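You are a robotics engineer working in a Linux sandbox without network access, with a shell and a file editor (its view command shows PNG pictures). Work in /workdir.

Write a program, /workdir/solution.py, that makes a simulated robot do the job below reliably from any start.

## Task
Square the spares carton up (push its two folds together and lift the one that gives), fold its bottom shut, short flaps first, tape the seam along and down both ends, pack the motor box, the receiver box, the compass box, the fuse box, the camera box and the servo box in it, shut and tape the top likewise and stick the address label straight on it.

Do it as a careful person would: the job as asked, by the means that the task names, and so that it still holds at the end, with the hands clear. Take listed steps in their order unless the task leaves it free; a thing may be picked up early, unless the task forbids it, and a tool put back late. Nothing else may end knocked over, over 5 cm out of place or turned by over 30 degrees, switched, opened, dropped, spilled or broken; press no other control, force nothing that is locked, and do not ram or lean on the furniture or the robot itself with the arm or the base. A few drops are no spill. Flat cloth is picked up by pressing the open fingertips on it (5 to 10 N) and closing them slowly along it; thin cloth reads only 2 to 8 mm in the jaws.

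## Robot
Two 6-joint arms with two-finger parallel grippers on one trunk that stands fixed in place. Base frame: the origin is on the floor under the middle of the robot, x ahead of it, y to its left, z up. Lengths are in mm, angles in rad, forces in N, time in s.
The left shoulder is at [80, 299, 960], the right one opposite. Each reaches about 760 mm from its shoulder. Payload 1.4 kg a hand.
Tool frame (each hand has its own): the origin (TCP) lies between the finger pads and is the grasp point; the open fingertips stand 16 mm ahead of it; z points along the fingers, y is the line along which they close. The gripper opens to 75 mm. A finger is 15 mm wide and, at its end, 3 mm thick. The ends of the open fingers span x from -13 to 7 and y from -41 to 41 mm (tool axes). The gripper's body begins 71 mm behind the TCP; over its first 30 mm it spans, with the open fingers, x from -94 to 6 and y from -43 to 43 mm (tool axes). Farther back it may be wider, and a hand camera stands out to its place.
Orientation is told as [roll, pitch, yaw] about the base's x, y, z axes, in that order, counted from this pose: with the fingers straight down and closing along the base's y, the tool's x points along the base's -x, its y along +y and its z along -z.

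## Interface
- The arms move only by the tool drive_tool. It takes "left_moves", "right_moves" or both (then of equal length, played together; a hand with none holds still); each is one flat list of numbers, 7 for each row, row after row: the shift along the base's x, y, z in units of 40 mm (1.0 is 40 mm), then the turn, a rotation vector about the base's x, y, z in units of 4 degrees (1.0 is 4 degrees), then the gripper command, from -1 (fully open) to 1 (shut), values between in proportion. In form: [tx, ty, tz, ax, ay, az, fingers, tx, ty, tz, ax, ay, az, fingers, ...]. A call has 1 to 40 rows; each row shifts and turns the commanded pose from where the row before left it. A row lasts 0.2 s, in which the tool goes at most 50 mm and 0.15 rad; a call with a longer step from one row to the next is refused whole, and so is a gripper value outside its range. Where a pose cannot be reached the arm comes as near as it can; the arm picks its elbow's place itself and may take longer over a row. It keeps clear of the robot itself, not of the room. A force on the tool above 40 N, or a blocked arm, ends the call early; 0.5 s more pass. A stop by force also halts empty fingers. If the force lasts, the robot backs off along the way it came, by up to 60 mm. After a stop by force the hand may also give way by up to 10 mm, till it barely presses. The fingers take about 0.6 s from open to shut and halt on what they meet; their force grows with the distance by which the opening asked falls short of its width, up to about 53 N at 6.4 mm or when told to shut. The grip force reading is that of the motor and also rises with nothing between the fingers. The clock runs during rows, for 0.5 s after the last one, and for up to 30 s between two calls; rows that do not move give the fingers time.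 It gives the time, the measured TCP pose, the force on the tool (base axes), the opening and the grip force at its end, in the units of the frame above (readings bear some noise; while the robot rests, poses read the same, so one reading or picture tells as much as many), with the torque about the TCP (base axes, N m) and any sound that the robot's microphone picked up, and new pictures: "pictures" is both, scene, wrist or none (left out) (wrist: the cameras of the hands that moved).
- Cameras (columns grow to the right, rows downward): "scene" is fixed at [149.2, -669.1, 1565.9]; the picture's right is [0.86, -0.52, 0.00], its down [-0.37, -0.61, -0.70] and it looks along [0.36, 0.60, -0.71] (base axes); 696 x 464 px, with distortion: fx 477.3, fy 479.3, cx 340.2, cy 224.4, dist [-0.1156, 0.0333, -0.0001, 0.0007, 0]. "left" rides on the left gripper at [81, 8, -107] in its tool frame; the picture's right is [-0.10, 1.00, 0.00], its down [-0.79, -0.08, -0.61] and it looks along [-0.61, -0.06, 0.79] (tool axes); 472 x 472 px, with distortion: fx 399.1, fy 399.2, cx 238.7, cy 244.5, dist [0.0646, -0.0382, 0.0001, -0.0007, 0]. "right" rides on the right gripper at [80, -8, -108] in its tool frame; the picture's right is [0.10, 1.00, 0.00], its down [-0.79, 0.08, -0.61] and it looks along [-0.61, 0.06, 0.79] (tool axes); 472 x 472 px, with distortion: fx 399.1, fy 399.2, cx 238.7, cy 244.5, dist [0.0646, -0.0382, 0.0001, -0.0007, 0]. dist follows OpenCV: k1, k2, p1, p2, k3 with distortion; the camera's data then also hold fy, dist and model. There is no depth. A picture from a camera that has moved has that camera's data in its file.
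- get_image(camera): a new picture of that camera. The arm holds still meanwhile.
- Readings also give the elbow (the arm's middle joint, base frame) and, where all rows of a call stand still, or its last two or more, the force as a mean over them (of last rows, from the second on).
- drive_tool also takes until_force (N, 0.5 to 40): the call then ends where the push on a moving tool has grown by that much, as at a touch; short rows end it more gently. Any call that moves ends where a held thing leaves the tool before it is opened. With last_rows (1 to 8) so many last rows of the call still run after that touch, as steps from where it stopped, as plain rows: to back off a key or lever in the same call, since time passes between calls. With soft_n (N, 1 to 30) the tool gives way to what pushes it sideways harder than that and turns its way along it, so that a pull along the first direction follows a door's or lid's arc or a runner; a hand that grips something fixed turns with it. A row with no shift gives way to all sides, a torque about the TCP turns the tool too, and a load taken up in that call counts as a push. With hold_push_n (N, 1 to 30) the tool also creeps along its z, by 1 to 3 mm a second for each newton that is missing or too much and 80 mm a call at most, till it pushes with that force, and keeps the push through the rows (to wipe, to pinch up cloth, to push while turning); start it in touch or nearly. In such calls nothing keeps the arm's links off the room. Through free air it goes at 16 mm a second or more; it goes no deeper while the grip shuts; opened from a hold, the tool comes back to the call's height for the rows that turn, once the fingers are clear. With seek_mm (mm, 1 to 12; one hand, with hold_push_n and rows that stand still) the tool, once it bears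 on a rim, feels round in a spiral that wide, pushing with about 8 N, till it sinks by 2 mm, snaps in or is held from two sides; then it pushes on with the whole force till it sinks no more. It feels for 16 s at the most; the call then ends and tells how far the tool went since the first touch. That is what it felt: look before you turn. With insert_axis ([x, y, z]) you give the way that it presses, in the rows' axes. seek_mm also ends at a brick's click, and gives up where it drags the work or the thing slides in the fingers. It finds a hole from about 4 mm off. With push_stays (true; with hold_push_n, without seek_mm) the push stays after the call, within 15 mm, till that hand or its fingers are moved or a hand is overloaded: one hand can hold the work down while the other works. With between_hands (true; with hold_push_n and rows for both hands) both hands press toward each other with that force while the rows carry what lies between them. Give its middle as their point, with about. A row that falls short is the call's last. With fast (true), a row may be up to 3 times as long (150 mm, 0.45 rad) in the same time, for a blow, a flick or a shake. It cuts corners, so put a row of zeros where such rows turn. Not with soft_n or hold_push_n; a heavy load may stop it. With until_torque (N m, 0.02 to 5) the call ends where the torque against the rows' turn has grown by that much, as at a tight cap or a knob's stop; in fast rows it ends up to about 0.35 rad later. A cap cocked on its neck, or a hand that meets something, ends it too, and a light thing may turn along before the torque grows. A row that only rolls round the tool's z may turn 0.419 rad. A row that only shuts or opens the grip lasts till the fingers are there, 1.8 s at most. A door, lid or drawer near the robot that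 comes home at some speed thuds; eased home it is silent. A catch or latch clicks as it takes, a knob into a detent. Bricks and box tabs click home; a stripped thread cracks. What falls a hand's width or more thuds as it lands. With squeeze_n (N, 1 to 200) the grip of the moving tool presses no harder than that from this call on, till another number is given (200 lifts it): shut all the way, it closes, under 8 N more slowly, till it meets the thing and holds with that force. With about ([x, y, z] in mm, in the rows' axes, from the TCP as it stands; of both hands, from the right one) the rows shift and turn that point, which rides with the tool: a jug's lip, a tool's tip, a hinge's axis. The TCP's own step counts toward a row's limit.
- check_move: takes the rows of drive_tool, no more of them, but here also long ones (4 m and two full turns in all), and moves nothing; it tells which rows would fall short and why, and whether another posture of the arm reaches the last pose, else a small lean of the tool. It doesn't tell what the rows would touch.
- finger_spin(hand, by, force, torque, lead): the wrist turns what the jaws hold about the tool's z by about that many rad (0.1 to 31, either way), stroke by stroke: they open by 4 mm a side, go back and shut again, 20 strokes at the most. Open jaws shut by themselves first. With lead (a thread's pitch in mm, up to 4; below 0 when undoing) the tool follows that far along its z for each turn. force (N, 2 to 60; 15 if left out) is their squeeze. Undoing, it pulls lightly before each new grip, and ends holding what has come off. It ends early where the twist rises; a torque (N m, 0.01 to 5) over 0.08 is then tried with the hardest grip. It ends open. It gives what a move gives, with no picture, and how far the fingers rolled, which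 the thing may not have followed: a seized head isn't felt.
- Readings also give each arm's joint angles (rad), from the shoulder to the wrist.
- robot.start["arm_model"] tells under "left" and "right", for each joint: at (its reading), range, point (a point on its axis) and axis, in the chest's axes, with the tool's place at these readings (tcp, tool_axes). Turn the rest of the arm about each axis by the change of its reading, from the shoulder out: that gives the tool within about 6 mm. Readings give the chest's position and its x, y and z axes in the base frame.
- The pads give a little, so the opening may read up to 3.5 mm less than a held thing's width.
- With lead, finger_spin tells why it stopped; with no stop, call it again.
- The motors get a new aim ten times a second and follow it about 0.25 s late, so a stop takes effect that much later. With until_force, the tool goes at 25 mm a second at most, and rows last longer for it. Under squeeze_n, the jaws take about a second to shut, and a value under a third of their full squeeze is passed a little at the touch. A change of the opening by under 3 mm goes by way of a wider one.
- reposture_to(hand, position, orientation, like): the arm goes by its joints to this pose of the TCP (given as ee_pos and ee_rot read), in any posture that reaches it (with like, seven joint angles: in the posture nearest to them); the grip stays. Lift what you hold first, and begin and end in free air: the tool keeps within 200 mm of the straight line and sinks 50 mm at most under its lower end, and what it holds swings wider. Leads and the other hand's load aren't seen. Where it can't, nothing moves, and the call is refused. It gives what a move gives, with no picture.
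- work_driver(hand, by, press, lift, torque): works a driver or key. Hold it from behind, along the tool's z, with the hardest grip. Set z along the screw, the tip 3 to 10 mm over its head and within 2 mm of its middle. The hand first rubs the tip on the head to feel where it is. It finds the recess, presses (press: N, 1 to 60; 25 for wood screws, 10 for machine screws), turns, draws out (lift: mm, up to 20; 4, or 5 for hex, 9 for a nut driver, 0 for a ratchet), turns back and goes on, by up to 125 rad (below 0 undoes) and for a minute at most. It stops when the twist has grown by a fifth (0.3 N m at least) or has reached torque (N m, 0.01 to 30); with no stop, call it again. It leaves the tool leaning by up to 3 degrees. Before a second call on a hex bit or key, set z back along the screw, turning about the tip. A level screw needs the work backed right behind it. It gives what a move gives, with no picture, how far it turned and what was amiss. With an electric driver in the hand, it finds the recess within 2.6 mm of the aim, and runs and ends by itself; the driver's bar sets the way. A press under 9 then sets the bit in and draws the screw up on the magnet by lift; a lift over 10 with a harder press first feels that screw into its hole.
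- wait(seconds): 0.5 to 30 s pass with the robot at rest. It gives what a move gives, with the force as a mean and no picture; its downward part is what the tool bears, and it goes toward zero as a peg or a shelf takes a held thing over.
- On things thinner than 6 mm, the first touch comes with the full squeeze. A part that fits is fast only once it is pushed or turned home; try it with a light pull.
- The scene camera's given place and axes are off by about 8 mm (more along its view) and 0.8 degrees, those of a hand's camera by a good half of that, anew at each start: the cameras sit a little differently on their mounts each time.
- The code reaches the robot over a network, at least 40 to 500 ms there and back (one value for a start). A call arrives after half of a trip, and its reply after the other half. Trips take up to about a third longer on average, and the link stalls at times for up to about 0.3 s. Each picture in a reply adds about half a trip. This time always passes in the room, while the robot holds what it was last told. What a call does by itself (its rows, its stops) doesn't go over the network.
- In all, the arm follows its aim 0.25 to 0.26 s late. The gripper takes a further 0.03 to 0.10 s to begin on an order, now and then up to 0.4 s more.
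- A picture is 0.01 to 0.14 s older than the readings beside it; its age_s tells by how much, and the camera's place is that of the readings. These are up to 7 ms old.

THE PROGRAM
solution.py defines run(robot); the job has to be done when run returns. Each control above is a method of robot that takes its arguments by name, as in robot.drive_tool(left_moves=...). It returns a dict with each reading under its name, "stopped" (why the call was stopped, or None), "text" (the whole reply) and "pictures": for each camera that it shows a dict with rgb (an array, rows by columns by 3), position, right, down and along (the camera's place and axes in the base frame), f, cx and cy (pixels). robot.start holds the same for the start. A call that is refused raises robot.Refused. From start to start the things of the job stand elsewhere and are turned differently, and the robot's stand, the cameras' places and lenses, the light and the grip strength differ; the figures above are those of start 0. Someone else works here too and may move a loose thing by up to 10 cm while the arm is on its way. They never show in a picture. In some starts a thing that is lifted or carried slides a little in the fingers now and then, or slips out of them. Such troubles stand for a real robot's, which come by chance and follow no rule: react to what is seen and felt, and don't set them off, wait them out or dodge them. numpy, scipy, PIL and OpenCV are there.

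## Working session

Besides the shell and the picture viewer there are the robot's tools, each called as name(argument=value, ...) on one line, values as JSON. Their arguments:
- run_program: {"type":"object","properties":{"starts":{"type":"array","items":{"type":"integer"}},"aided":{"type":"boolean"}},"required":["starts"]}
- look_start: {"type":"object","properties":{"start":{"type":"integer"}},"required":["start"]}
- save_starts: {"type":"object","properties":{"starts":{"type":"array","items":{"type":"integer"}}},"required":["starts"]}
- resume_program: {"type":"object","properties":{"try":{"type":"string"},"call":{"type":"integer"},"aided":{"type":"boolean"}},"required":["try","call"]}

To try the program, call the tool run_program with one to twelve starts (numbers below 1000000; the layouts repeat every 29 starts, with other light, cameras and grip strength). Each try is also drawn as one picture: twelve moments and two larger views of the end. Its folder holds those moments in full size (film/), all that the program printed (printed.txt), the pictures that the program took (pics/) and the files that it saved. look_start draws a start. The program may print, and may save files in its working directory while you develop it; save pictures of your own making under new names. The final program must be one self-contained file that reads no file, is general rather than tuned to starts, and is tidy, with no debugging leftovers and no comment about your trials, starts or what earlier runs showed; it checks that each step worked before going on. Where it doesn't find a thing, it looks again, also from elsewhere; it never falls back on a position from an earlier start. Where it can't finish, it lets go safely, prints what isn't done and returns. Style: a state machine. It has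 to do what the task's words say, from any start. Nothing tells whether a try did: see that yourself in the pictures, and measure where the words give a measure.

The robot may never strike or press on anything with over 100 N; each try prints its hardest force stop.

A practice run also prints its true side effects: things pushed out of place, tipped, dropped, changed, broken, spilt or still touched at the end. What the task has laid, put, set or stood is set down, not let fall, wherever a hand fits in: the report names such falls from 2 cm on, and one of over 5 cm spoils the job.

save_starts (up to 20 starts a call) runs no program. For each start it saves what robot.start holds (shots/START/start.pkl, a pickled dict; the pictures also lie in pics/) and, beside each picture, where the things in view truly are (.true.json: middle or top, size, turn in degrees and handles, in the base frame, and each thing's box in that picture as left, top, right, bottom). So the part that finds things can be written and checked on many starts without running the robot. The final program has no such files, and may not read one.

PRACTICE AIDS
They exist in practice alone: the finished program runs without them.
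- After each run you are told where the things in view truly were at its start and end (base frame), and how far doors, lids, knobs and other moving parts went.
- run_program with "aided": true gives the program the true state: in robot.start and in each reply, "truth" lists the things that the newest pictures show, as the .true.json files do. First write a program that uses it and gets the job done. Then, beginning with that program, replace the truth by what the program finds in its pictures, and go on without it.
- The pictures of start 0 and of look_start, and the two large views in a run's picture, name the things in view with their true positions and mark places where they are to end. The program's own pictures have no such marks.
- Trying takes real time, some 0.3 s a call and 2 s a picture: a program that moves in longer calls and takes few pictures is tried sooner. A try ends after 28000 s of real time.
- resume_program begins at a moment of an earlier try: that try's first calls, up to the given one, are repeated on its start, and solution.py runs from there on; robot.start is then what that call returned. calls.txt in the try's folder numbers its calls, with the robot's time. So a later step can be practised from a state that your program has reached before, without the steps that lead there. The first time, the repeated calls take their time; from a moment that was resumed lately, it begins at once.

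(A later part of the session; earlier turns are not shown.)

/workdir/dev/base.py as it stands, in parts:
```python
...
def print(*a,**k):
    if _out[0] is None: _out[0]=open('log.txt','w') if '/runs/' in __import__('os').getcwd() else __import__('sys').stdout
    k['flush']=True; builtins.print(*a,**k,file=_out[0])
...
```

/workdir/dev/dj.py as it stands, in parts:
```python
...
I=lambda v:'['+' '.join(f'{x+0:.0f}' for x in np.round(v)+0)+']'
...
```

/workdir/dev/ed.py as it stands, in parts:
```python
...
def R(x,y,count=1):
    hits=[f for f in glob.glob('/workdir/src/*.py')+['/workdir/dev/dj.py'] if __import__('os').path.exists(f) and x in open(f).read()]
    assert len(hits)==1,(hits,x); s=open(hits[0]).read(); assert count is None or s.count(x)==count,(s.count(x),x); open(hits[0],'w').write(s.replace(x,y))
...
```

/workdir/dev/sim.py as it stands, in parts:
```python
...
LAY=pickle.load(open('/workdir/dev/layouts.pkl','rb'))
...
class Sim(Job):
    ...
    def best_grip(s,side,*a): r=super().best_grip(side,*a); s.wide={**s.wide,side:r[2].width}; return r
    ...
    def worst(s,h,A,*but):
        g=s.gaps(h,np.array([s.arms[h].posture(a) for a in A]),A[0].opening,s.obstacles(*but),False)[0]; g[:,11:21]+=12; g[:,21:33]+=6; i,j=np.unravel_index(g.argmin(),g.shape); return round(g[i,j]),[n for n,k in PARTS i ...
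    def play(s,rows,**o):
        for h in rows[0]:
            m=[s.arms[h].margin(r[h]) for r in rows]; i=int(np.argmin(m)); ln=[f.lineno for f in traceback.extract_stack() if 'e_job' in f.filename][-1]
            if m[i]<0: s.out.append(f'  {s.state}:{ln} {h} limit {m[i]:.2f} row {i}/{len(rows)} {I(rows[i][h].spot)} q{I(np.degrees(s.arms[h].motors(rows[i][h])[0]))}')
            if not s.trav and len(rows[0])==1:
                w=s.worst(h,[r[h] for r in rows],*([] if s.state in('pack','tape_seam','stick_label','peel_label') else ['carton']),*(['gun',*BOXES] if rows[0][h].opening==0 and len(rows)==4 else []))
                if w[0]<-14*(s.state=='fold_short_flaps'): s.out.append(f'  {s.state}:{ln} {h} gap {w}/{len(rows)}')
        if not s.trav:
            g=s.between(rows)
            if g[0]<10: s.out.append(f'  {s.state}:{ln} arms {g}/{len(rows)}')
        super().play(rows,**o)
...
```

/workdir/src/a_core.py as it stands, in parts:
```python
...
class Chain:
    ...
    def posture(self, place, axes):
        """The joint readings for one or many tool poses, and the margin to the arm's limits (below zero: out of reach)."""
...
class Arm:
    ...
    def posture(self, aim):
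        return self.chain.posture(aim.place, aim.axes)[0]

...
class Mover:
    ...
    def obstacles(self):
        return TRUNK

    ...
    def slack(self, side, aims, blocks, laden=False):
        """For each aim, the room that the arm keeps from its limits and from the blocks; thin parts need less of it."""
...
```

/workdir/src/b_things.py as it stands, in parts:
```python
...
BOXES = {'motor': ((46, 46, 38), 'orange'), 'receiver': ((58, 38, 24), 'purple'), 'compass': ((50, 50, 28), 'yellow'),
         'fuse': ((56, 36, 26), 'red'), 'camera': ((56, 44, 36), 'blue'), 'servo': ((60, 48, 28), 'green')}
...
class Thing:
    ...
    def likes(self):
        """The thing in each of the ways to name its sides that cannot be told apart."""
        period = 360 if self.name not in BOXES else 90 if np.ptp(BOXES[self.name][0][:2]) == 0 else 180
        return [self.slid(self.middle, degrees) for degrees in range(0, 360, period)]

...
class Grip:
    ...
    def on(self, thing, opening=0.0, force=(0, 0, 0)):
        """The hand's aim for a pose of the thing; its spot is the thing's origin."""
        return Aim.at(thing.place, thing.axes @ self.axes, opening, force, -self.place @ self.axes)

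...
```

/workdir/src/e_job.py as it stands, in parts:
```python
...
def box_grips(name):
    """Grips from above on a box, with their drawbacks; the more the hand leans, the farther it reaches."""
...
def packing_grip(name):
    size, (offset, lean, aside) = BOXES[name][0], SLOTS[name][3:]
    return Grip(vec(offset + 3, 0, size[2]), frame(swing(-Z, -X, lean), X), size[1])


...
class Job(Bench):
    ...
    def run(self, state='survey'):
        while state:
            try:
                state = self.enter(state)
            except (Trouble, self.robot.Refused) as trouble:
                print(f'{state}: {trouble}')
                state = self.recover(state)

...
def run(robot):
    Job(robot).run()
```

```bash
cd /workdir && sed -n 331,623p src/e_job.py
```

```text
            return 'stand_carton'
        self.tumble(carton, carton.slid(LYING_PLACE, SEAM - 3 - carton.seam).rolled(90).lifted(0))
        return 'lay_carton'

    def shift(self, place, seam, within=18.0):
        """Takes the carton to a place and squares it, unless it is near enough."""
        for _ in range(3):
            carton = self.find_carton()
            goal = replace(carton, shear=90.0).slid(place, seam - carton.seam)
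            if norm(goal.place - carton.place) < within and max(abs(seam - carton.seam), abs(carton.shear - 90)) < within / 3:
                return carton
            poses = carton, goal.slid((carton.place + goal.place) / 2, (carton.seam - seam) / 2).lifted(12), goal.lifted(2)
            room = {roll: min(self.left.room(self.clamp('left', pose, roll, press, gap), pose.blocks).item()
                              for pose in poses[::2] for press, gap in [(7.5, 0), (0, 22)]) for roll in range(15, 136, 15)}
            roll = max(room, key=lambda roll: min(room[roll], 8) - abs(roll - 90) / 15)
            self.carry([(pose, roll) for pose in poses], [goal, carton])
        raise Trouble('the carton does not go to its place')

    # ------------------------------------------------------------ folding

    def spread_flaps(self):
        """Bends the short flaps outward, so that the hand has room in the carton."""
        carton = self.shift(PACK_PLACE, SEAM, 24)
        axes = {'left': pointing(carton.seam - 180, 68), 'right': pointing(carton.seam - 90, 55)}

        def on_flap(side, angle, press=0.01):
            return flap_aim(carton, side, -angle, axes[side], -press, 62)

        self.travel(**{side: on_flap(side, -22).shifted(50 * Z) for side in SIDE})
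        self.expect(carton.folded(short=-55), carton.folded(short=-25), carton)
        self.spread = True
        self.move(speed=70, **{side: [on_flap(side, -22), on_flap(side, -5)] + [
            on_flap(side, angle, np.interp(angle, (0, 40, 75, 100), (3, 7, 5.5, 4))) for angle in range(10, 116, 15)] for side in SIDE})
        self.move(**{side: [on_flap(side, angle) for angle in (115, 90, 65, 40, 15)] + [on_flap(side, 0).shifted(45 * Z)] for side in SIDE})
        return 'pack'

    def fold_short_flaps(self):
        """Folds both short flaps right down into the carton, so that they spring back no farther than level."""
        carton = self.shift(WORK_PLACE if self.end == 'bottom' else PACK_PLACE, SEAM, 27)
        _, seam, far = carton.lid()
        leans = {'left': [(42, 22, -10), (45, 22, -10), (57, 0, 3), (36, -1, 3), (12, -2, 4), (0, 0, 0)],
                 'right': [(40, 40, 26), (36, 38, 26), (48, 13, 20), (40, 7, 12), (11, 1, 4), (0, 8, 0)]}
        starts = {side: carton.flaps[FLAPS.index((side, 1))] for side in SIDE}

        def on_flap(side, angle, pressing=1.0):
            out = SIDE[side] * seam
            lean, aside, spin = table_of(angle, (-40, 0, 90, 128, 165, 178), leans[side])
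            press = np.interp(angle - starts[side], (0, 25, 50, 75, 100, 130), (0, 1.5, 3, 3.5, 3.5, 3.4) if self.spread else (0, 6.5, 7.5, 5.8, 4, 3.4))
            axes = frame(swing(swing(-Z, -out, lean), far, aside), out) @ about(2, rad(spin))
            squared = replace(carton, shear=np.interp(angle, (0, 80), (carton.shear, 90)))
            return self.arms[side].eased(flap_aim(squared, side, angle, axes, pressing * press), 20, 0.02)

        self.travel(**{side: arm.eased(on_flap(side, starts[side]).shifted(30 * SIDE[side] * seam)) for side, arm in self.arms.items()})
        self.home_in(*SIDE)
        self.expect(replace(carton.folded(short=92), shear=90.0), carton.folded(short=45), carton)
        self.move(speed=60, **{side: [on_flap(side, angle) for angle in np.linspace(starts[side], 128, 14)] for side in SIDE})
        short = 0
        for side, arm in self.arms.items():
            self.move(speed=50, rest=2, **{side: [on_flap(side, angle) for angle in (140, 152, 165, 176)]})
            short = max(short, (arm.aim.spot - arm.reached()) @ seam * SIDE[side])
            self.move(speed=80, **{side: [on_flap(side, angle) for angle in (165, 152, 140, 128)]})
        self.move(**{side: [on_flap(side, angle, 0) for angle in np.linspace(128, 25, 8)] for side in SIDE})
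        self.spread = True
        if short > 16:
            raise Trouble('a short flap does not go down')
        return 'fold_long_flaps'

    def fold_long_flaps(self):
        """Folds both long flaps down; then the left hand holds them with a finger on each."""
        carton = self.shift(WORK_PLACE, SEAM + 9, 15)
        top, seam, far = carton.lid()
        walls = {'left': 'front', 'right': 'back'}

        def on_flap(side, angle):
            course, dip, roll = table_of(angle, (0, 90), {'left': [(-34, 25, -48), (0, 52, -23)], 'right': [(111, 27, -68), (112, 41, -78)]}[side])
            press = np.interp(angle, (0, 15, 30, 50, 70, 90), (0, 6, 8.5, 7.2, 6.8, 9))
            aim = flap_aim(carton, walls[side], angle, pointing(carton.seam - 180 + course, dip, roll), press, 58, 19 * SIDE[side] * seam)
            return self.arms[side].eased(aim, 20)

        starts = {side: carton.flaps[FLAPS.index((wall, 1))] for side, wall in walls.items()}
        ways = {side: [on_flap(side, angle) for angle in np.linspace(starts[side], 90, 10)] for side in SIDE}
        self.travel(**{side: on_flap(side, starts[side] - 14).shifted(0 * Z) for side in SIDE})
        self.home_in(*SIDE)
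        self.expect(*(carton.folded(long=angles) for angles in (90, 50, 15, (50, 15), (15, 50))))
        last, first = sorted(SIDE, key=starts.get)
        if starts[first] - starts[last] > 15:
            self.move(speed=50, **{first: ways[first], last: [ways[last][0].pushing(aim.force * (-1, -1, 0)) for aim in ways[first]]})
            ways[first] = [ways[first][-1].pushing(aim.force * (-1, -1, 0) - 16 * Z) for aim in ways[last]]
        self.move(speed=50, rest=1, **ways)
        for press in (11, 13, None):
            if max(arm.reached()[2] for arm in self.arms.values()) < top[2] + 5:
                break
            if press is None:
                raise Trouble('a long flap does not go down')
            self.move(speed=50, rest=1, **{side: way[-1].pushing(-press * Z) for side, way in ways.items()})
        pressing, beyond = self.left.aim, np.clip((self.left.reached() - top) @ far, 12, 40)
        openings = np.linspace(0, beyond + 26, 6)[[1, 2, 3, 4, 5, 5]]
        self.play([{'left': Aim.touching(pressing.spot, Z, pressing.axes, 7.5, opening)} for opening in openings])
        self.move(left=Aim.touching(top + 19 * seam + (beyond / 2 - 13) * far + 2 * Z, Z, pointing(carton.seam - 180, 52), 17, openings[-1]))
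        self.move(right=[self.right.aim.shifted(0 * Z), self.right.aim.shifted(40 * Z - 50 * far)])
        if (abs((self.left.reached() - self.left.aim.spot) @ np.c_[far, Z]) > (16, 11)).any():
            raise Trouble('the long flaps do not lie flat')
        return 'fetch_gun'

    # ------------------------------------------------------------ taping

    def fetch_gun(self):
        carton = self.things['carton']
        carton = self.locate([self.gaze('right', carton.place, 320), self.view('scene'), self.view('left')], [carton])
        if not carton:
            raise Trouble('the carton does not look shut')
        self.expect(carton, carton.folded(long=50))
        self.pick('right', 'gun', [(TAPING_GRIP, 0)])
        if norm(turn_of(self.held['right'].grip.axes @ TAPING_GRIP.axes.T)) > rad(10):
            self.put('right', self.gun_park)
            return 'fetch_gun'
        return 'tape_seam'

    def tape_seam(self):
        """Rolls the tape up the right end, along the seam and down the left end, and cuts it by tilting the gun."""
        top, seam, far = self.things['carton'].lid()
        hold = self.held['right']

        def roller(along, height, pitch=108, push=0.0, press=0.0):
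            ahead = swing(-seam, -Z, pitch)
            gun = Thing('gun', top + along * seam + height * Z, np.column_stack([ahead, np.cross(ahead, far), -far]))
            return hold.grip.on(gun, 0, push * seam - press * Z)

        def on_top(along, press=6.0):
            return roller(along, 14, np.interp(along, (-100, -45, 30, 100), (110, 115, 88, 60)), press=press)

        def over_edge(along):
            return [roller(-129, 30), roller(along + 7, 32), roller(along, 22), on_top(along, 0), on_top(along)]

        def sticks(way):
            """Tape is heard to rip off the roll only while it sticks without a gap."""
            self.heard = []
            self.move(speed=50, right=way)
            if 'snap' in self.heard:
                raise Trouble('the tape has torn')
            return 'rip' in self.heard

        def roll(*way, back_to):
            if not sticks(list(way)) and not sticks([*back_to, way[-1]]):
                raise Trouble('the tape does not stick')
            if norm(self.right.reached() - way[-1].spot) > 25:
                raise Trouble('the roller is off its way')

        self.travel(right=roller(-152, 25))
        for height in (-41, -37, -44):
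            self.regard_hold('right', 'left')
            self.move(speed=60, rest=1, right=[roller(-152, -20), roller(-138, height)])
            self.home_in('right')
            if sticks([roller(-126, height), roller(-126, height, push=5)]):
                break
            self.move(speed=80, rest=2, right=[roller(-145, height), roller(-152, 25)])
        else:
            raise Trouble('the tape does not stick')
        roll(roller(-126, -7, push=5), back_to=[roller(-126, -38, push=7)])
        roll(roller(-128, -7), *over_edge(-101), back_to=over_edge(-105))
        roll(on_top(-72), back_to=[on_top(-100, 8)])
        roll(on_top(-44), back_to=[on_top(-90, 8)])
        corner = Aim.touching(top + 85 * seam + 64 * far + 2 * Z, Z, pointing(-80, 25, -25), 16)
        self.move(left=[self.left.aim.shifted(0 * Z), self.left.aim.shifted(25 * Z + 15 * seam), corner.shifted(25 * Z), corner.shifted(0 * Z), corner])
        for along in (5, 54, 103):
            roll(on_top(along), back_to=[on_top(along - 49, 8), on_top(along - 90, 8)])
        roll(on_top(103, 0), roller(129, 17, 52), roller(131, -9, 38), roller(126, -10, 37, -5), back_to=[roller(126, -3, 37, -4)])
        roll(roller(126, -27, 37, -5), back_to=[roller(126, -12, 37, -6)])
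        self.move(speed=50, right=roller(126, -43, 37, -5))
        for pitch in (52, 62, 72, 82):
            if 'snap' not in self.heard:
                self.move(speed=50, right=roller(126, -43, pitch, -4))
        self.move(right=[self.right.aim.shifted(0 * Z), self.right.aim.shifted(14 * seam), roller(138, 45, 70)])
        if self.heard[-1] != 'snap':
            raise Trouble('the tape is not cut')
        self.move(left=[corner.shifted(0 * Z), corner.shifted(35 * Z + 40 * far)])
        return 'stow_gun'

    def stow_gun(self):
        self.put('right', self.gun_park)
        return 'lay_carton' if self.end == 'bottom' else 'turn_for_label'

    # ------------------------------------------------------------ packing

    def pack(self):
        """Puts the next box in its place: four side by side and two on top, all clear of the short flaps' swing."""
        name = next(name for name in SLOTS if name not in self.packed)
        carton, arm, grip = self.shift(PACK_PLACE, SEAM, 33), self.left, packing_grip(name)
        self.rest('right')
        if self.best_grip('left', self.things[name], [(grip, 0)])[0] < 4:
            self.restage(name)
            return 'pack'
        self.pick('left', name, [(grip, 0)])
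        goal = slot(carton, name)
        aim = grip.on(goal.varied(vec(0, 0, 0, -SLOTS[name][5], 0, 0)))
        aside = 14 * goal.axes[:, 0] * (SLOTS[name][0] > 0)
        way = [arm.eased(aim.shifted(aside + height * Z)) for height in np.linspace(TABLE + 190 - goal.place[2], 42, 4)]
        self.travel(left=way[0])
        aim = aim.shifted(goal.middle - self.regard_hold('left').thing(name, aim).middle)
        if norm(aim.spot - goal.place) > 13:
            raise Trouble(f'the {name} box sits badly in the jaws')
        self.move(rest=1, left=way[1:])
        self.home_in('left')
        self.move(speed=40, left=[aim.shifted(aside + 33 * Z), aim.shifted(aside + 10 * Z), aim.shifted(8 * Z)])
        if arm.reached()[2] > aim.spot[2] + 20:
            raise Trouble(f'the {name} box does not go down')
        self.move(speed=40, left=aim.shifted(-2 * Z))
        self.packed.append(name)
        self.release('left', goal, grip.width + 8)
        del self.things[name]
        self.move(left=[step.opened(grip.width + 8) for step in (aim.shifted(26 * Z), *way[-2::-1])])
        if len(self.packed) < len(SLOTS):
            return 'pack'
        self.expect(carton)
        return 'fold_short_flaps'

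    # ------------------------------------------------------------ labelling

    def label_pinch(self, skew):
        """The fingers above and below the label's overhanging end, askew to its length and dipped as little as the trunk allows; and that dip."""
        feeder = self.things['feeder']
        for dip in range(10, 56, 2):
            pinch = Aim.at(feeder.at(-47, -skew / 6, 0), pointing(bearing(feeder.axes[:, 0]) + skew, dip, 90), 28, point=vec(-3, 0, 8))
            if min(self.right.room(pinch.backed(back), self.gun_home.blocks) for back in (0, 24)) > 6:
                break
        return pinch, dip

    def turn_for_label(self):
        """Turns the carton to suit the way in which the right hand can best take the label."""
        self.label_skew = min(range(-30, 11, 5), key=lambda skew: max(self.label_pinch(skew)[1], 16) + abs(skew) / 4)
        self.shift(LABEL_PLACE, 92 - self.label_skew)
        return 'return_gun'

    def return_gun(self):
        self.pick('right', 'gun', [(CARRYING_GRIP, 0)])
        self.put('right', self.gun_home)
        return 'peel_label'

    def peel_label(self):
        feeder, arm = self.find('right', 'feeder'), self.right
        pinch, _ = self.label_pinch(self.label_skew)
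        self.travel(right=arm.eased(pinch.backed(40)))
        self.move(speed=50, right=pinch.backed(24))
        self.home_in('right')
        self.move(speed=40, right=pinch)
        with suppress(Trouble):
            self.play([{'right': pinch.opened(opening)} for opening in (20, 12, 8, 4, 0)])
        self.fingers('right', 0)
        self.move(speed=40, right=[arm.eased(arm.aim.shifted(rise * Z - back * feeder.axes[:, 0]), margin=0.05)
                                   for back, rise in [(12, 3), (30, 14), (35, 45), (35, 110)]])
        return 'stick_label'

    def stick_label(self):
        """Holds the label just over its place, pins it with the left hand, lets it go and rubs it down."""
        carton, arm, skew = self.things['carton'], self.right, self.label_skew
        top, seam, far = carton.lid()
        goal = Thing('label', top + 2 * Z - 30 * far - 25 * seam, np.column_stack([seam, -far, Z]))
        flat = Aim.at(goal.at(-47, -skew / 6, 0), pointing(carton.seam + skew, 0, 90), point=vec(-3, 0, 8))
        grip = Grip.of(goal, flat, 0)
        aim = Aim.at(flat.spot + 9 * Z, pointing(carton.seam + skew, 11, 90), point=flat.point)
        arm.load = grip.load('label')
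        self.travel(right=aim.shifted(60 * Z))
        self.home_in('right')
        views = [self.gaze('left', goal.place + 50 * Z, 220, (50, 80)), self.view('scene')]
        finding, = self.sight.fit(views, [(grip.thing('label', arm.now()), vec(8, 8, 8, 6, 12, 8))], [carton], (28, 18, 12, 8, 5, 3))
        if finding.support < 0.4:
            raise Trouble('the label is not in the fingers')
        spin = turn(Z * rad(wrap(bearing(goal.axes[:, 1]) - bearing(finding.thing.axes[:, 1]))))
        reach = spin @ (finding.thing.place - arm.reached())
        aim = Aim.at(goal.place + 9 * Z - norm(reach) * heading(bearing(reach)), spin @ aim.axes, point=aim.point)
        self.move(speed=35, right=[aim.shifted(45 * Z), aim])
        arm.load = Load()

        def rub(along, across, press=4.0):
            return Aim.touching(goal.at(along, across, 0), Z, pointing(-65, 55, -20), press)

        self.travel(left=rub(15, 0).shifted(35 * Z))
        self.move(speed=50, rest=1, left=[rub(15, 0, 0), rub(15, 0)])
        self.fingers('right', 10)
        self.move(speed=35, right=[arm.aim.backed(15), arm.eased(arm.aim.backed(50))])
        self.rest('right')
        self.move(speed=60, left=[rub(*spot) for spot in [(48, 0), (48, 29), (15, 15), (0, 29), (-48, 29), (-15, 10), (-48, 0), (-15, -10),
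                                                          (-48, -29), (0, -29), (15, -15), (48, -29), (48, -29, 0)]])
        self.move(left=self.left.aim.shifted(40 * Z))
        self.things['label'] = goal
        return 'retire'

    def retire(self):
        self.rest(*SIDE)


def run(robot):
    Job(robot).run()
```

```bash
cd /workdir && python3 dev/sim.py 0 | head -20; diff src_051/d_bench.py src/d_bench.py | head -80; diff src_051/a_core.py src/a_core.py
```

```text
0: t=916 cpu=36 pics=149 clear=3 pack=7 skew=-15
  park_gun:156 right gap (-5, 'finger', 0)/2
  clear_boxes:181 left gap (-6, 'tip', 0)/2
  clear_boxes:181 left gap (-3, 'tip', 0)/2
  stow_gun:510 right gap (-7, 'finger', 0)/2
  pack:539 left gap (-4, 'tip', 0)/2
  pack:539 left gap (-6, 'tip', 0)/2
  pack:539 left gap (-4, 'tip', 0)/2
  pack:539 left gap (-2, 'tip', 0)/2
  pack:181 left gap (-2, 'tip', 0)/2
  pack:539 left gap (-6, 'tip', 0)/2
  pack:539 left gap (-6, 'tip', 0)/2
  stow_gun:510 right gap (-7, 'finger', 0)/2
  return_gun:566 right gap (-5, 'finger', 0)/2
58c58
<         self.travel(**{side: mirrored(side, 290, 400, 990, -15, 62, 0) for side in sides})
---
>         self.travel(**{side: mirrored(side, 290, 400, 990, -15, 62, 0) for side in sides if side not in self.held})
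221c221
<         """Measures how the held thing sits in the jaws; it may have slid in them or pivoted between the pads."""
---
>         """Measures how the held thing sits in the jaws; it may have slid or pivoted. Further cameras take their bearings from the carton."""
225,226c225,228
<         doubt, findings = np.r_[8 - 7 * across, 0.5 + 6 * across], []
<         for pivots in [(0, 7, -7), (16, -16), (30, -30, 50, -50)]:
---
>         doubt, findings = np.r_[8 - (7 - arm.load.weight) * across, 0.7 + 4 * across], []
>         marks = {'carton': (self.things['carton'], np.zeros(15))} if cameras else {}
>         others = [thing for name, thing in self.things.items() if name not in marks]
>         for pivots in [(0, 6, -6), (16, -16), (30, -30, 50, -50)]:
229c231
<                 finding, = self.sight.fit(views, [(guess, doubt)], self.things.values(), (28, 18, 12, 8, 5, 3, 3))
---
>                 finding = self.sight.fit(views, [(guess, doubt), *marks.values()], others, (28, 18, 12, 8, 5, 3, 3))[0]
231c233
<                 findings.append((finding.support - min(norm(turn_of(grip.axes @ hold.grip.axes.T)), 0.25) * 0.8, grip))
---
>                 findings.append((finding.support - min(norm(turn_of(grip.axes @ hold.grip.axes.T)), 0.2) * 0.8, grip))
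235,236c237,238
<         if worth > 0.58:
<             hold.grip = grip
---
>         if worth > 0.62:
>             hold.grip, arm.load = grip, grip.load(hold.lay.name)
250,252c252
<         arm.load = Load()
<         self.move(rest=1, **{side: arm.aim})
<         self.fingers(side, opening, 3)
---
>         arm.load, self.things[thing.name] = Load(), thing
254c254,256
<         self.things[thing.name] = thing
---
>         with suppress(Trouble):
>             self.move(rest=1, **{side: arm.aim})
>         self.fingers(side, opening, 3)
271,273c271,274
<     def adopt_reading(self):
<         self.told, self.wanted, self.drag = self.read_pose, self.joints, np.zeros(6)
<         self.aim = self.now()
---
>     def adopt_reading(self, stopped=True):
>         """Goes on from where the arm is. After a stop the robot takes the measured pose as its command."""
>         self.aim, self.wanted, self.drag = self.now(), self.joints, np.zeros(6)
>         self.told = self.read_pose if stopped else self.nominal.tool(self.motors(self.aim)[0])
303a305,306
>         if norm(shift) > 10 and (self.force + self.load.weight * Z) @ unit(shift) < -6:
>             raise Trouble(f'the {self.side} hand has met something')
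366c369
<                     self.arms[side].adopt_reading()
---
>                     self.arms[side].adopt_reading(reply['stopped'])
407c410
<     def slack(self, side, aims, blocks):
---
>     def slack(self, side, aims, blocks, laden=False):
412c415
<         gaps, radii = self.gaps(side, q[within], aims[0].opening, blocks, laden=False)
---
>         gaps, radii = self.gaps(side, q[within], aims[0].opening, blocks, laden)
474,475c477,478
<             self.move(speed=220, **{side: self.plan(side, goal)})
<             self.arms[side].learn_droop(0.5)
---
>             self.move(speed=220, rest=2, **{side: self.plan(side, goal)})
>             self.arms[side].learn_droop(0.6)
```

```bash
cd /workdir && cat dev/dj.py dev/wrap.py dev/sm dev/ll dev/build.py
```

```text
"""development wrapper round the job: logging, truth, snapshots, offline fake"""
import os; os.environ.setdefault('OMP_NUM_THREADS','1')
import sys,glob,pickle,time,builtins,traceback,types
sys.path[:0]=['/workdir/src','/workdir/dev']
from e_job import *
from see import truths
np.set_printoptions(precision=2, suppress=True, linewidth=200)
I=lambda v:'['+' '.join(f'{x+0:.0f}' for x in np.round(v)+0)+']'
PARTS=[('upper',4),('fore',9),('wrist',11),('tip',21),('finger',33),('fbase',41),('body',47),('motor',50),('rod',54),('cam',55),('load',999)]
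FINE={}
def key(r): return np.r_[r['clock'],r['left_ee_pos'],r['right_ee_pos']]
def show(t): return f"{t.name}{I(t.middle)}"+(f" D{t.seam:.0f} sh{t.shear:.0f} fl{I(t.flaps)}" if t.name=='carton' else f" y{bearing(t.axes[:,0]):.0f}")
class Spy:
    def __init__(s,robot,job): s.r=robot; s.job=job; s.start=robot.start; s.Refused=robot.Refused
    def __getattr__(s,k):
        def call(**a):
            r=getattr(s.r,k)(**a); s.job.n+=1; s.job.keep(r); return r
        return call
class Dev(Job):
    cheat=True; stop=None
    def __init__(s,robot):
        super().__init__(robot); s.robot=Spy(robot,s); s.n=0; s.truth={}; s.shift_=(np.zeros(3),np.eye(3)); s.clock=0; s.state='survey'; s.keep(robot.start)
        for v in s.surveyed: v.n=0
    def say(s,*a):
        with open('log.txt','a') as f: builtins.print(*a,file=f)
    def dump(s,x):
        with open('log.pkl','ab') as f: pickle.dump(x,f)
    def keep(s,r):
        for t in r.get('truth') or []: s.truth[t['name']]=dict(t,n=s.n)
        s.clock=r.get('clock',s.clock)
        s.dump(dict({k:v for k,v in r.items() if k!='pictures'},n=s.n,joints={h:a.joints for h,a in s.arms.items()},widths={h:a.width for h,a in s.arms.items()},forces={h:a.aim.force for h,a in s.arms.items()},weights={h:a.load.weight for h,a in s.arms.items()},pictures={c:{k:v for k,v in P.items() if k!='rgb'} for c,P in (r.get('pictures') or {}).items()}))
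        for c,P in (r.get('pictures') or {}).items(): cv2.imwrite(f'p{s.n:03d}_{c}.png',np.ascontiguousarray(P['rgb'][:,:,::-1]))
    def true(s,name,since):
        T=[t for t in s.truth.values() if t['n']>=since and {'feeder':'label'}.get(name,name) in t['name']]
        t=truths(T).get(name) if T else None
        if t is None: return
        p,R=s.shift_; t=replace(t,name=name,place=R@t.place+p,axes=R@t.axes)
        if name=='carton' and abs(t.axes[2,1])>.7:
            if t.axes[2,1]<0: t=replace(t,axes=t.axes*[1,-1,-1],shear=180-t.shear,flaps=t.flaps[[6,5,4,7,2,1,0,3]])
            if t.axes[:,0]@heading(100)>0: t=replace(t,axes=t.axes*[-1,1,-1],flaps=t.flaps[[2,3,0,1,6,7,4,5]])
        return t
    def miss(s,a,t):
        if t is None: return '?'
        per=360/len(a.likes()); o=f"d{I(a.middle-t.middle)}{wrap(bearing(a.axes[:,0])-bearing(t.axes[:,0]),per):+.0f}"
        if a.name=='carton': o+=f" true sh{t.shear:.0f} fl{I(t.flaps)}".replace('nan','.')+(f' TILT{np.degrees(np.arccos(abs(t.axes[2]).max())):.0f}' if abs(t.axes[2]).max()<.998 else '')
        return o
    def angles(s):
        o=[]
        for k,t in s.truth.items():
            if t['n']==s.n and 'now' in t:
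                if 'wall' in k: o.append(f"th={180-t['now'] if 'back' in k else t['now']:.0f}")
                elif abs(t['now'])>3 and abs(t['now']-90)>3: o.append(''.join(w[0] for w in k.split()[2:4])+f"={t['now']:.0f}")
        return ' '.join(sorted(set(o)))
    def view(s,c):
        v=super().view(c); v.n=s.n; return v
    def travel(s,**g):
        s.quiet=True
        try: super().travel(**g)
        finally: s.quiet=False
    quiet=False; mute=('park_gun','clear_boxes','centre_carton','stow_gun','return_gun')
    fine={}; pics=()
    def play(s,rows,**o):
        k=FINE.get(s.state)
        if not k or s.quiet or s.n<FINE.get('after',0) or FINE.get('side','left' if 'left' in rows[0] else 'right') not in rows[0]: return super().play(rows,**o)
        for i in range(0,len(rows),k):
            super().play(rows[i:i+k],**o); [s.view(c) for c in FINE.get('pics',())]
    def send(s,**a):
        r=super().send(**a); out=f"#{s.n}"
        for h,arm in s.arms.items():
            if h+'_moves' in a: out+=f" {h[0].upper()}{I(arm.reached())} e{I(arm.reached()-arm.aim.spot)} F{I(arm.force+arm.load.weight*Z)} w{arm.width:.0f}"
        ex=' '.join(l for l in r['text'].split('\n') if not l.startswith(('clock','left_','right_','chest','left joints','right joints','stops so far'))).replace('out of reach, approached as far as the arm can','')[:220]
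        if ex.strip() or not (s.quiet or s.state in s.mute): s.say('  '+out,s.angles(),'!! '+ex if ex.strip() else '')
        return r
    def take_stock(s):
        super().take_stock(); s.surveyed=[]
        P=[(t.middle,s.true(k,0).middle) for k,t in s.things.items() if k!='sheet' and s.true(k,0)]; A,B=np.array(P).transpose(1,0,2); a,b=[(Q-Q.mean(0))[:,:2]@[1,1j] for Q in (A,B)]
        R=about(2,np.angle((a*b.conj()).sum())); s.shift_=((A.mean(0)-R@B.mean(0))*[1,1,0],R)
        s.say(' stock',I(s.shift_[0]),show(s.things['sheet']),*[k[:3]+s.miss(t,s.true(k,0))[:16] for k,t in s.things.items() if k!='sheet'])
    def locate(s,views,guesses,*a):
        s.dump(dict(locate=[v.n for v in views],guesses=guesses,things=dict(s.things),errors=s.sight.errors,true=s.true(guesses[0].name,views[0].n),state=s.state))
        LAST.clear(); f=super().locate(views,guesses,*a); t=s.true(guesses[0].name,views[0].n)
        s.say(f' see{[v.n for v in views]}',show(f)+' '+s.miss(f,t) if f else 'NONE '+(show(t) if t else ''),f'sup{s.best.support:.2f}/{s.best.count}')
        if s.cheat and t and t.name=='carton' and (f is None or norm(f.place-t.place)>8 or abs(wrap(f.seam-t.seam))>4) and abs(t.axes[2]).max()>.99:
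            s.say(' !! CHEAT'); g=guesses[0]; f=s.things['carton']=replace(t,axes=g.slid(t.place,t.seam-g.seam).axes,flaps=np.where(np.isnan(t.flaps),g.flaps,t.flaps))
        return f
    def regard_hold(s,side,*v):
        LAST.clear(); name,g0=s.held[side].lay.name,s.held[side].grip; g=super().regard_hold(side,*v); T=[t for t in s.truth.values() if t['n']>=s.n-len(v)-1 and name in t['name']]; p,R=s.shift_
        s.say(f' hold#{s.n}',name,I(g.place-g0.place),I(np.degrees(turn_of(g.axes@g0.axes.T))),'d'+I(g.thing(name,s.arms[side].now()).middle-R@T[0]['centre']-p) if T else '?',f'sup{s.best.support:.2f}/{s.best.count}'); return g
    def enter(s,state):
        if s.stop and s.stop(s,state): return None
        s.state=state
        if state!='survey' and not s.__dict__.pop('resumed',0):
            r=s.robot.wait(seconds=.5); pickle.dump({k:v for k,v in vars(s).items() if k not in('robot','stop','cheat')},open(f'state{s.n}.pkl','wb')); np.save(f'state{s.n}.npy',key(r))
        s.say(f'== {state} #{s.n} t={s.clock:.0f}')
        return super().enter(state)
    limit=2
    def recover(s,state):
        s.say('!! TROUBLE',sys.exc_info()[1]); [s.view(c) for c in DOUBTS]
        if sum(s.failures.values())>=s.limit: return None
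        return super().recover(state)
    @property
    def best(s): return max(LAST,key=lambda f:(f.thing is s.things.get(f.thing.name),f.support))
LAST=[]; _fit=Sight.fit
def fit(s,*a,**k):
    r=_fit(s,*a,**k); LAST.append(r[0]); return r
Sight.fit=fit
def go(robot,stop=None,cheat=True,cls=Dev,state=None):
    j=cls(robot); j.stop=stop; j.cheat=cheat
    if robot.start['clock']>1:
        f=min(sorted(glob.glob('/workdir/runs/*/state*.npy'))[::-1],key=lambda f:norm(np.load(f)-key(robot.start))); vars(j).update(pickle.load(open(f[:-3]+'pkl','rb'))); j.resumed=1; j.heard=[]; j.say('resumed',f,norm(np.load(f)-key(robot.start)).round(1))
    state=state or j.state
    try:
        j.run(state)
    except Trouble as e: j.say('!! TROUBLE',e); [j.view(c) for c in DOUBTS]
    except Exception: j.say('!! '+traceback.format_exc()); [j.view(c) for c in DOUBTS]
    j.say(f'== end #{j.n} t={j.clock:.0f}')
import sys; sys.path.insert(0,'/workdir/dev')
from dj import *
Dev.limit=3
def run(robot): go(robot,cheat=False)
#!/bin/bash
# summary of runs
for d in $(ls -d /workdir/runs/${1}*); do echo -n "--- $(basename $d): "; grep -E "^==|TROUBLE|NONE|thud|Error|crack" $d/log.txt | sed -E 's/^== //; s/ t=.*//; s/^  (#[0-9]+).*heard:/\1 heard/; s/ \(the readings.*//; s/; the commanded.*//; s/a move ended early: //' | cut -c1-110 | awk '{if($1==p&&NF==2)printf "%s",$2; else printf " %s",$0; p=$1} END{print ""}'; done
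#!/bin/bash
# ll RUN from to [width]
d=$(ls -d /workdir/runs/${1}* | head -1); echo "--- $(basename $d)"
awk -v a=$2 -v b=$3 '{ if (match($0,/#[0-9]+|see\[[0-9]+/)) {s=substr($0,RSTART,RLENGTH); gsub(/[^0-9]/,"",s); n=s+0} if(n>=a&&n<=b) print}' $d/log.txt | sed -E 's/ w0//g; s/  */ /g; s/see\[([0-9]+)[^]]*\]/see\1/; s/ th=(8[5-9]|9[0-5]) / /' | cut -c1-${4:-150}
import glob,re,sys
parts=[''.join(l for l in open(f) if '# build: skip' not in l).strip('\n') for f in sorted(glob.glob('/workdir/src/[a-z]_*.py'))]
out=sys.argv[1] if len(sys.argv)>1 else '/workdir/solution.py'
open(out,'w').write('\n\n\n'.join(parts)+'\n'); print(out,sum(p.count('\n')+1 for p in parts),'lines')
```

```bash
cd /workdir && sed -n '156p;181p' src/e_job.py && sed -i 's/rows\[0\]\[h\].opening==0 and len(rows)==4/rows[0][h].opening==0 and len(rows) in (2,4)/' dev/sim.py && timeout 570 python3 dev/sim.py all 2>&1 | cut -c1-160
```

```text
        self.put('right', self.gun_park)
        self.put('left', self.free_spot(name, self.held['left'].grip))
0: t=916 cpu=36 pics=149 clear=3 pack=7 skew=-15
1: t=877 cpu=33 pics=139 clear=1 pack=7 skew=0
2: t=958 cpu=34 pics=159 clear=4 pack=8 skew=0
3: t=875 cpu=36 pics=139 clear=2 pack=6 skew=-10
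4: t=921 cpu=31 pics=152 clear=3 pack=7 skew=0
5: t=887 cpu=37 pics=139 clear=1 pack=7 skew=0
6: t=882 cpu=38 pics=139 clear=1 pack=7 skew=0
7: t=876 cpu=36 pics=139 clear=2 pack=6 skew=0
8: t=937 cpu=32 pics=152 clear=3 pack=7 skew=0
  fold_long_flaps:430 arms (6, 'fbase', 'tip', 2)/6
9: t=931 cpu=35 pics=149 clear=1 pack=9 skew=0
  fold_long_flaps:430 arms (2, 'fbase', 'finger', 1)/6
  fold_long_flaps:430 arms (9, 'fbase', 'finger', 1)/6
10: t=870 cpu=35 pics=139 clear=1 pack=7 skew=0
11: t=894 cpu=33 pics=144 clear=1 pack=8 skew=0
12: t=888 cpu=36 pics=144 clear=1 pack=8 skew=0
13: t=886 cpu=37 pics=144 clear=3 pack=6 skew=10
14: t=900 cpu=37 pics=144 clear=3 pack=6 skew=10
15: t=910 cpu=36 pics=149 clear=3 pack=7 skew=0
16: t=913 cpu=33 pics=149 clear=3 pack=7 skew=0
17: t=874 cpu=35 pics=139 clear=1 pack=7 skew=10
  peel_label:573 right gap (-1, 'cam', 0)/2
18: t=959 cpu=39 pics=159 clear=5 pack=7 skew=5
  fold_long_flaps:430 arms (1, 'fbase', 'finger', 2)/6
  fold_long_flaps:430 arms (8, 'fbase', 'finger', 2)/6
19: t=924 cpu=35 pics=149 clear=4 pack=6 skew=0
20: t=887 cpu=32 pics=142 clear=0 pack=8 skew=0
21: t=878 cpu=34 pics=139 clear=1 pack=7 skew=0
22: t=902 cpu=32 pics=144 clear=1 pack=8 skew=-5
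23: t=874 cpu=33 pics=139 clear=0 pack=8 skew=0
24: t=896 cpu=32 pics=144 clear=0 pack=9 skew=0
25: t=870 cpu=32 pics=139 clear=2 pack=6 skew=0
26: t=951 cpu=29 pics=199 clear=2 pack=26 skew=None
  !! pack: loop
27: t=894 cpu=33 pics=144 clear=1 pack=8 skew=0
28: t=859 cpu=35 pics=134 clear=1 pack=6 skew=0
```

```bash
cd /workdir && cat > /tmp/t26.py <<'E'
import sys; sys.path.insert(0,'/workdir/dev')
from sim import *
class S(Sim):
    def restage(s,name):
        b={k:s.things[k].place.copy() for k in BOXES if k in s.things}
        builtins.print(s.state,name,'packslack',round(s.best_grip('left',s.things[name],[(packing_grip(name),0)])[0]),{k[:3]:(I(s.things[k].place[:2]),round(s.best_grip('left',s.things[k],box_grips(k))[0])) for k in b})
        super().restage(name)
        if s.visits['pack','top']>7: raise SystemExit
j=S(26); j.random=np.random.default_rng(26); j.run()
E
python3 /tmp/t26.py
```

```text
clear_boxes motor packslack 23 {'mot': ('[559 250]', 25), 'rec': ('[495 455]', 16), 'com': ('[391 389]', 22), 'fus': ('[685 299]', 11), 'cam': ('[744 430]', -5), 'ser': ('[586 412]', 16)}
clear_boxes fuse packslack -148 {'mot': ('[413 524]', 40), 'rec': ('[495 455]', 16), 'com': ('[391 389]', 22), 'fus': ('[685 299]', 18), 'cam': ('[744 430]', -5), 'ser': ('[586 412]', 16)}
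pack servo packslack -99 {'mot': ('[413 524]', 40), 'rec': ('[495 455]', 16), 'fus': ('[536 322]', 15), 'cam': ('[744 430]', -5), 'ser': ('[586 412]', 16)}
pack camera packslack -268 {'mot': ('[413 524]', 40), 'cam': ('[744 430]', 1)}
pack camera packslack -268 {'mot': ('[491 517]', 35), 'cam': ('[744 430]', 1)}
pack camera packslack -268 {'mot': ('[472 529]', 36), 'cam': ('[744 430]', 1)}
```

```bash
cd /workdir && cat src/b_things.py && cat > /tmp/t26.py <<'E'
import sys; sys.path.insert(0,'/workdir/dev')
from sim import *
j=Sim(26); j.things=dict(j.lay)
th=j.things['camera']
o=[]
for like in th.likes():
  for g,d in box_grips('camera'):
    a=g.on(like,75); m=j.left.chain.posture(a.place,a.axes)[1]
    if m>-.1: o.append((round(float(j.slack('left',[a],j.obstacles('camera'))[0])),round(m*100),j.worst('left',[a],'camera'),round(np.degrees(np.arccos(-g.axes[2,2]))),I(g.place),g.width,I(np.degrees(j.left.posture(a)))))
for x in sorted(o)[::-1][:8]: print(x)
far=sorted([(round(norm(L[k].place[:2]-(60,300))),n,k) for n,L in (LAY.items() if isinstance(LAY,dict) else enumerate(LAY)) for k in BOXES])[::-1][:12]; print(far)
E
python3 /tmp/t26.py
```

```text
from a_core import *  # build: skip


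# ---------------------------------------------------------------- the things

WALLS = ('front', 'right', 'back', 'left')
FLAPS = [(wall, end) for end in (-1, 1) for wall in WALLS]
FLAP, CARD = 80.0, 3.0
BOXES = {'motor': ((46, 46, 38), 'orange'), 'receiver': ((58, 38, 24), 'purple'), 'compass': ((50, 50, 28), 'yellow'),
         'fuse': ((56, 36, 26), 'red'), 'camera': ((56, 44, 36), 'blue'), 'servo': ((60, 48, 28), 'green')}
SHAPES = {name: [block((0, 0, size[2] / 2), size, tint)] for name, (size, tint) in BOXES.items()}
SHAPES['gun'] = [block((-229, 33, 1), (130, 22, 32.5), 'red', (6, 6, 6)), block((-104, 59, 25.5), (71, 71, 1), 'red', (35.5, 35.5, 0)),
                 block((-104, 59, 0), (106, 106, 50), 'tape', (53, 53, 0)), block((0, 0, 0), (24.6, 24.6, 48), 'tape', (12.3, 12.3, 0)),
                 Block(vec(-34, 39, 0), about(2, rad(27.5)), vec(0.2, 50, 24), 'tape'), block((2, 20, 0), (16, 18, 44)), block((0, 0, 26), (24, 24, 2))]
SHAPES['label'] = [block((0, 0, 0), (114, 76, 0.2), 'white')]
SHAPES['feeder'] = [block((30, 0, -38), (110, 118, 74), 'dark'), *SHAPES['label']]
SHEET_UP = swing(Z, X, 29)
SHAPES['sheet'] = [Block(150 * SHEET_UP + 40 * np.cross(Y, SHEET_UP), frame(SHEET_UP, X), vec(48, 220, 160))]
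SHEET_PROBES = {tint: np.array([left * Y + up * SHEET_UP for left, up in spots]) for tint, spots in {
    'ink': [(143, 222), (43, 230), (-55, 230), (-153, 230), (146, 138), (48, 140), (-50, 132), (125, 45), (80, 45), (-70, 62), (-125, 62)],
    'paper': [(97, 228), (-8, 228), (-102, 228), (60, 187), (-120, 140), (-170, 140), (175, 50), (25, 50), (-20, 50), (-175, 50), (60, 95)]}.items()}
SHAPES['unknown'] = [block((500, 0, 30), (1000, 1800, 100)), block((770, 0, 160), (400, 660, 400))]
BALLS = {name: [(*corner * (vec(*size) / 2 - 9) + size[2] / 2 * Z, 12) for corner in CUBE] for name, (size, _) in BOXES.items()}
BALLS['gun'] = [*((x, y, z, r) for x, y, r in [(0, 0, 14), (-11, 16, 12), (-45, 20, 18)] for z in (-14, 14)),
                *((*vec(-104, 59, 0) + 28 * heading(a), 32) for a in range(0, 360, 60)), *((x, 33, 0, 19) for x in range(-170, -290, -22))]
BALLS['label'] = [(x, y, 0, 22) for x in (-10, 38) for y in (-20, 20)]


@dataclass
class Thing:
    """Something rigid: its name, the place of its origin and its axes as columns."""
    name: str
    place: np.ndarray
    axes: np.ndarray

    @cached_property
    def blocks(self):
        return [replace(b, middle=self.at(*b.middle), axes=self.axes @ b.axes) for b in SHAPES[self.name]]

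    def at(self, *local):
        return self.place + self.axes @ vec(*local)

    def varied(self, change):
        """The thing, shifted along its own axes and turned about them (in degrees)."""
        return replace(self, place=self.at(*change[:3]), axes=self.axes @ turn(rad(change[3:6])))

    @property
    def middle(self):
        return self.at(-141, 50, 0) if self.name == 'gun' else self.blocks[0].middle if self.name in BOXES else self.place

    def likes(self):
        """The thing in each of the ways to name its sides that cannot be told apart."""
        period = 360 if self.name not in BOXES else 90 if np.ptp(BOXES[self.name][0][:2]) == 0 else 180
        return [self.slid(self.middle, degrees) for degrees in range(0, 360, period)]

    def balls(self):
        balls = np.array(BALLS[self.name])
        return self.place + balls[:, :3] @ self.axes.T, balls[:, 3]

    def slid(self, middle, degrees):
        """The thing with its middle at another place of the same height, turned about the vertical."""
        spin = turn(Z * rad(degrees))
        return replace(self, place=vec(*middle[:2], self.middle[2]) + spin @ (self.place - self.middle), axes=spin @ self.axes)


@dataclass
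class Carton(Thing):
    """Its origin is its middle; its axes run along the front wall, from bottom to top and from front to back."""
    shear: float = 90.0
    flaps: np.ndarray = field(default_factory=lambda: np.zeros(8))

    @property
    def seam(self):
        return bearing(-self.axes[:, 0])

    @property
    def lying(self):
        return self.axes[2, 2] > 0.5

    def rolled(self, degrees):
        return replace(self, axes=self.axes @ about(0, -rad(degrees)))

    def lifted(self, height):
        """The carton with its lowest corner so high over the table."""
        return replace(self, place=self.place + (TABLE + height - min(b.corners()[:, 2].min() for b in self.blocks)) * Z)

    def lid(self):
        """Of the standing carton: the middle of its upper end, and the ways along its seam and across it."""
        return self.place + 50.5 * Z, heading(self.seam), heading(self.seam - 90)

    def folded(self, long=None, short=None):
        flaps = self.flaps.copy()
        for first, angle in [(4, long), (5, short)]:
            flaps[first::2] = flaps[first::2] if angle is None else angle
        return replace(self, flaps=flaps)

    def wall(self, name):
        """Middle of a wall's inner face, its outward normal, its half length and its half height."""
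        u, _, w = self.axes.T
        side, normal = swing(u, w, self.shear), swing(u, w, self.shear - 90)
        shift, out = {'front': (-80 * side, -w), 'back': (80 * side, w), 'left': (-110 * u, -normal), 'right': (110 * u, normal)}[name]
        return (self.place + shift, out, *((110, 50.5) if name in ('front', 'back') else (80, 47)))

    @cached_property
    def blocks(self):
        """The four walls, the four bottom flaps and the four top flaps."""
        up, found = self.axes[:, 1], {}
        for name in WALLS:
            middle, out, length, height = self.wall(name)
            middle, along = middle + out * CARD / 2, np.cross(up, out)
            found[name] = Block(middle, np.array([along, up, out]).T, vec(length, height, CARD / 2), 'card')
            for end in (-1, 1):
                reach, face = (swing(up * end, -out, self.flaps[FLAPS.index((name, end))] + more) for more in (0, 90))
                found[name, end] = Block(middle + up * end * height + reach * FLAP / 2, np.array([along, reach, face]).T,
                                         vec(length - 3, FLAP / 2, CARD / 2), 'card')
        return [found[key] for key in (*WALLS, *FLAPS)]

    def varied(self, change):
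        """As any thing, and sheared and with its flaps turned; lying, it keeps its front wall at the same height."""
        shear, moved = self.shear + change[6], super().varied(change)
        rise = 80 * (sin(rad(shear)) - sin(rad(self.shear))) * self.axes[2, 2] * Z
        return replace(moved, place=moved.place + rise, shear=shear, flaps=self.flaps + change[7:])


def standing(place, seam, lower):
    """The carton upright, its seam along a bearing, on its open (0) or shut (90) lower flaps, with the upper ones open."""
    height = TABLE + (131 if lower == 0 else 54)
    axes = np.column_stack([-heading(seam), Z, heading(seam + 90)])
    return Carton('carton', vec(*place[:2], height), axes, 90.0, np.repeat([float(lower), 0.0], 4))


@dataclass
class Grip:
    """How a hand holds a thing: the tool's place and axes in the thing's frame, and the width between the jaws."""
    place: np.ndarray
    axes: np.ndarray
    width: float

    @staticmethod
    def of(thing, aim, width):
        return Grip((aim.place - thing.place) @ thing.axes, thing.axes.T @ aim.axes, width)

    def on(self, thing, opening=0.0, force=(0, 0, 0)):
        """The hand's aim for a pose of the thing; its spot is the thing's origin."""
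        return Aim.at(thing.place, thing.axes @ self.axes, opening, force, -self.place @ self.axes)

    def squared(self):
        """The grip once the jaws have turned the thing square to them."""
        spin = turn(-Z * rad(wrap(bearing(self.axes[:, 1]), 90)))
        return replace(self, place=spin @ self.place, axes=spin @ self.axes)

    def thing(self, name, aim):
        axes = aim.axes @ self.axes.T
        return Thing(name, aim.place - axes @ self.place, axes)

    def load(self, name):
        weight, middle = (4.6, vec(-122, 42, 0)) if name == 'gun' else (0.6 * (name in BOXES), 15 * Z)
        balls = [(*(vec(*ball[:3]) - self.place) @ self.axes, ball[3]) for ball in BALLS[name]]
        return Load(weight, (middle - self.place) @ self.axes, balls)
(-5, 17, (-4, 'cam', 0), 53, '[0 -20 28]', 56, '[8 75 47 6 12 -9]')
[(696, 26, 'camera'), (685, 27, 'compass'), (681, 12, 'fuse'), (678, 0, 'compass'), (670, 24, 'servo'), (652, 0, 'camera'), (643, 9, 'compass'), (642, 12, 'camera'), (642, 9, 'motor'), (638, 16, 'compass'), (628, 5, 'fuse'), (625, 26, 'fuse')]
```

```bash
cd /workdir && cat dev/ed.py && python3 - <<'E'
import sys; sys.path.insert(0,'dev')
from ed import *
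R("(0, 15, 30, 42, 48, 53), (0, -14, 14)","(0, 15, 30, 42, 47, 50, 53, 56), (0, -14, 14)")
R("22, lean - 25) * Z","22, lean - 37 + size[2] / 2) * Z")
R("""        names = sorted((other for other in BOXES if other in self.things), key=lambda other: norm(self.things[other].place - box.place))
        name = next((other for other in names if self.best_grip('left', self.things[other], box_grips(other))[0] > 2), name)
""","""        near = sorted((norm(self.things[other].place - box.place), other) for other in BOXES if other in self.things)
        name = next((other for gap, other in near if gap < 190 and self.best_grip('left', self.things[other], box_grips(other))[0] > 2), name)
""")
E
python3 dev/sim.py 26 27 12 55 | cut -c1-160
```

```text
import glob
def R(x,y,count=1):
    hits=[f for f in glob.glob('/workdir/src/*.py')+['/workdir/dev/dj.py'] if __import__('os').path.exists(f) and x in open(f).read()]
    assert len(hits)==1,(hits,x); s=open(hits[0]).read(); assert count is None or s.count(x)==count,(s.count(x),x); open(hits[0],'w').write(s.replace(x,y))
def D(name,new):
    """replace a whole def (method or function) by name"""
    import re
    hits=[(f,m) for f in glob.glob('/workdir/src/*.py') for m in re.finditer(r'^( *)def '+name+r'\(',open(f).read(),re.M)]
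    assert len(hits)==1,(name,hits); f,m=hits[0]; s=open(f).read(); n=len(m.group(1))
    e=re.compile(r'\n+(?= {0,%d}\S)|\n*\Z'%n).search(s,m.end()); new=new.strip('\n')
    open(f,'w').write(s[:m.start()]+new+(s[e.start():] if new else s[e.end():]))
26: t=909 cpu=31 pics=149 clear=2 pack=8 skew=0
27: t=893 cpu=34 pics=144 clear=1 pack=8 skew=0
12: t=889 cpu=31 pics=144 clear=1 pack=8 skew=0
55: t=908 cpu=33 pics=149 clear=2 pack=8 skew=0
```

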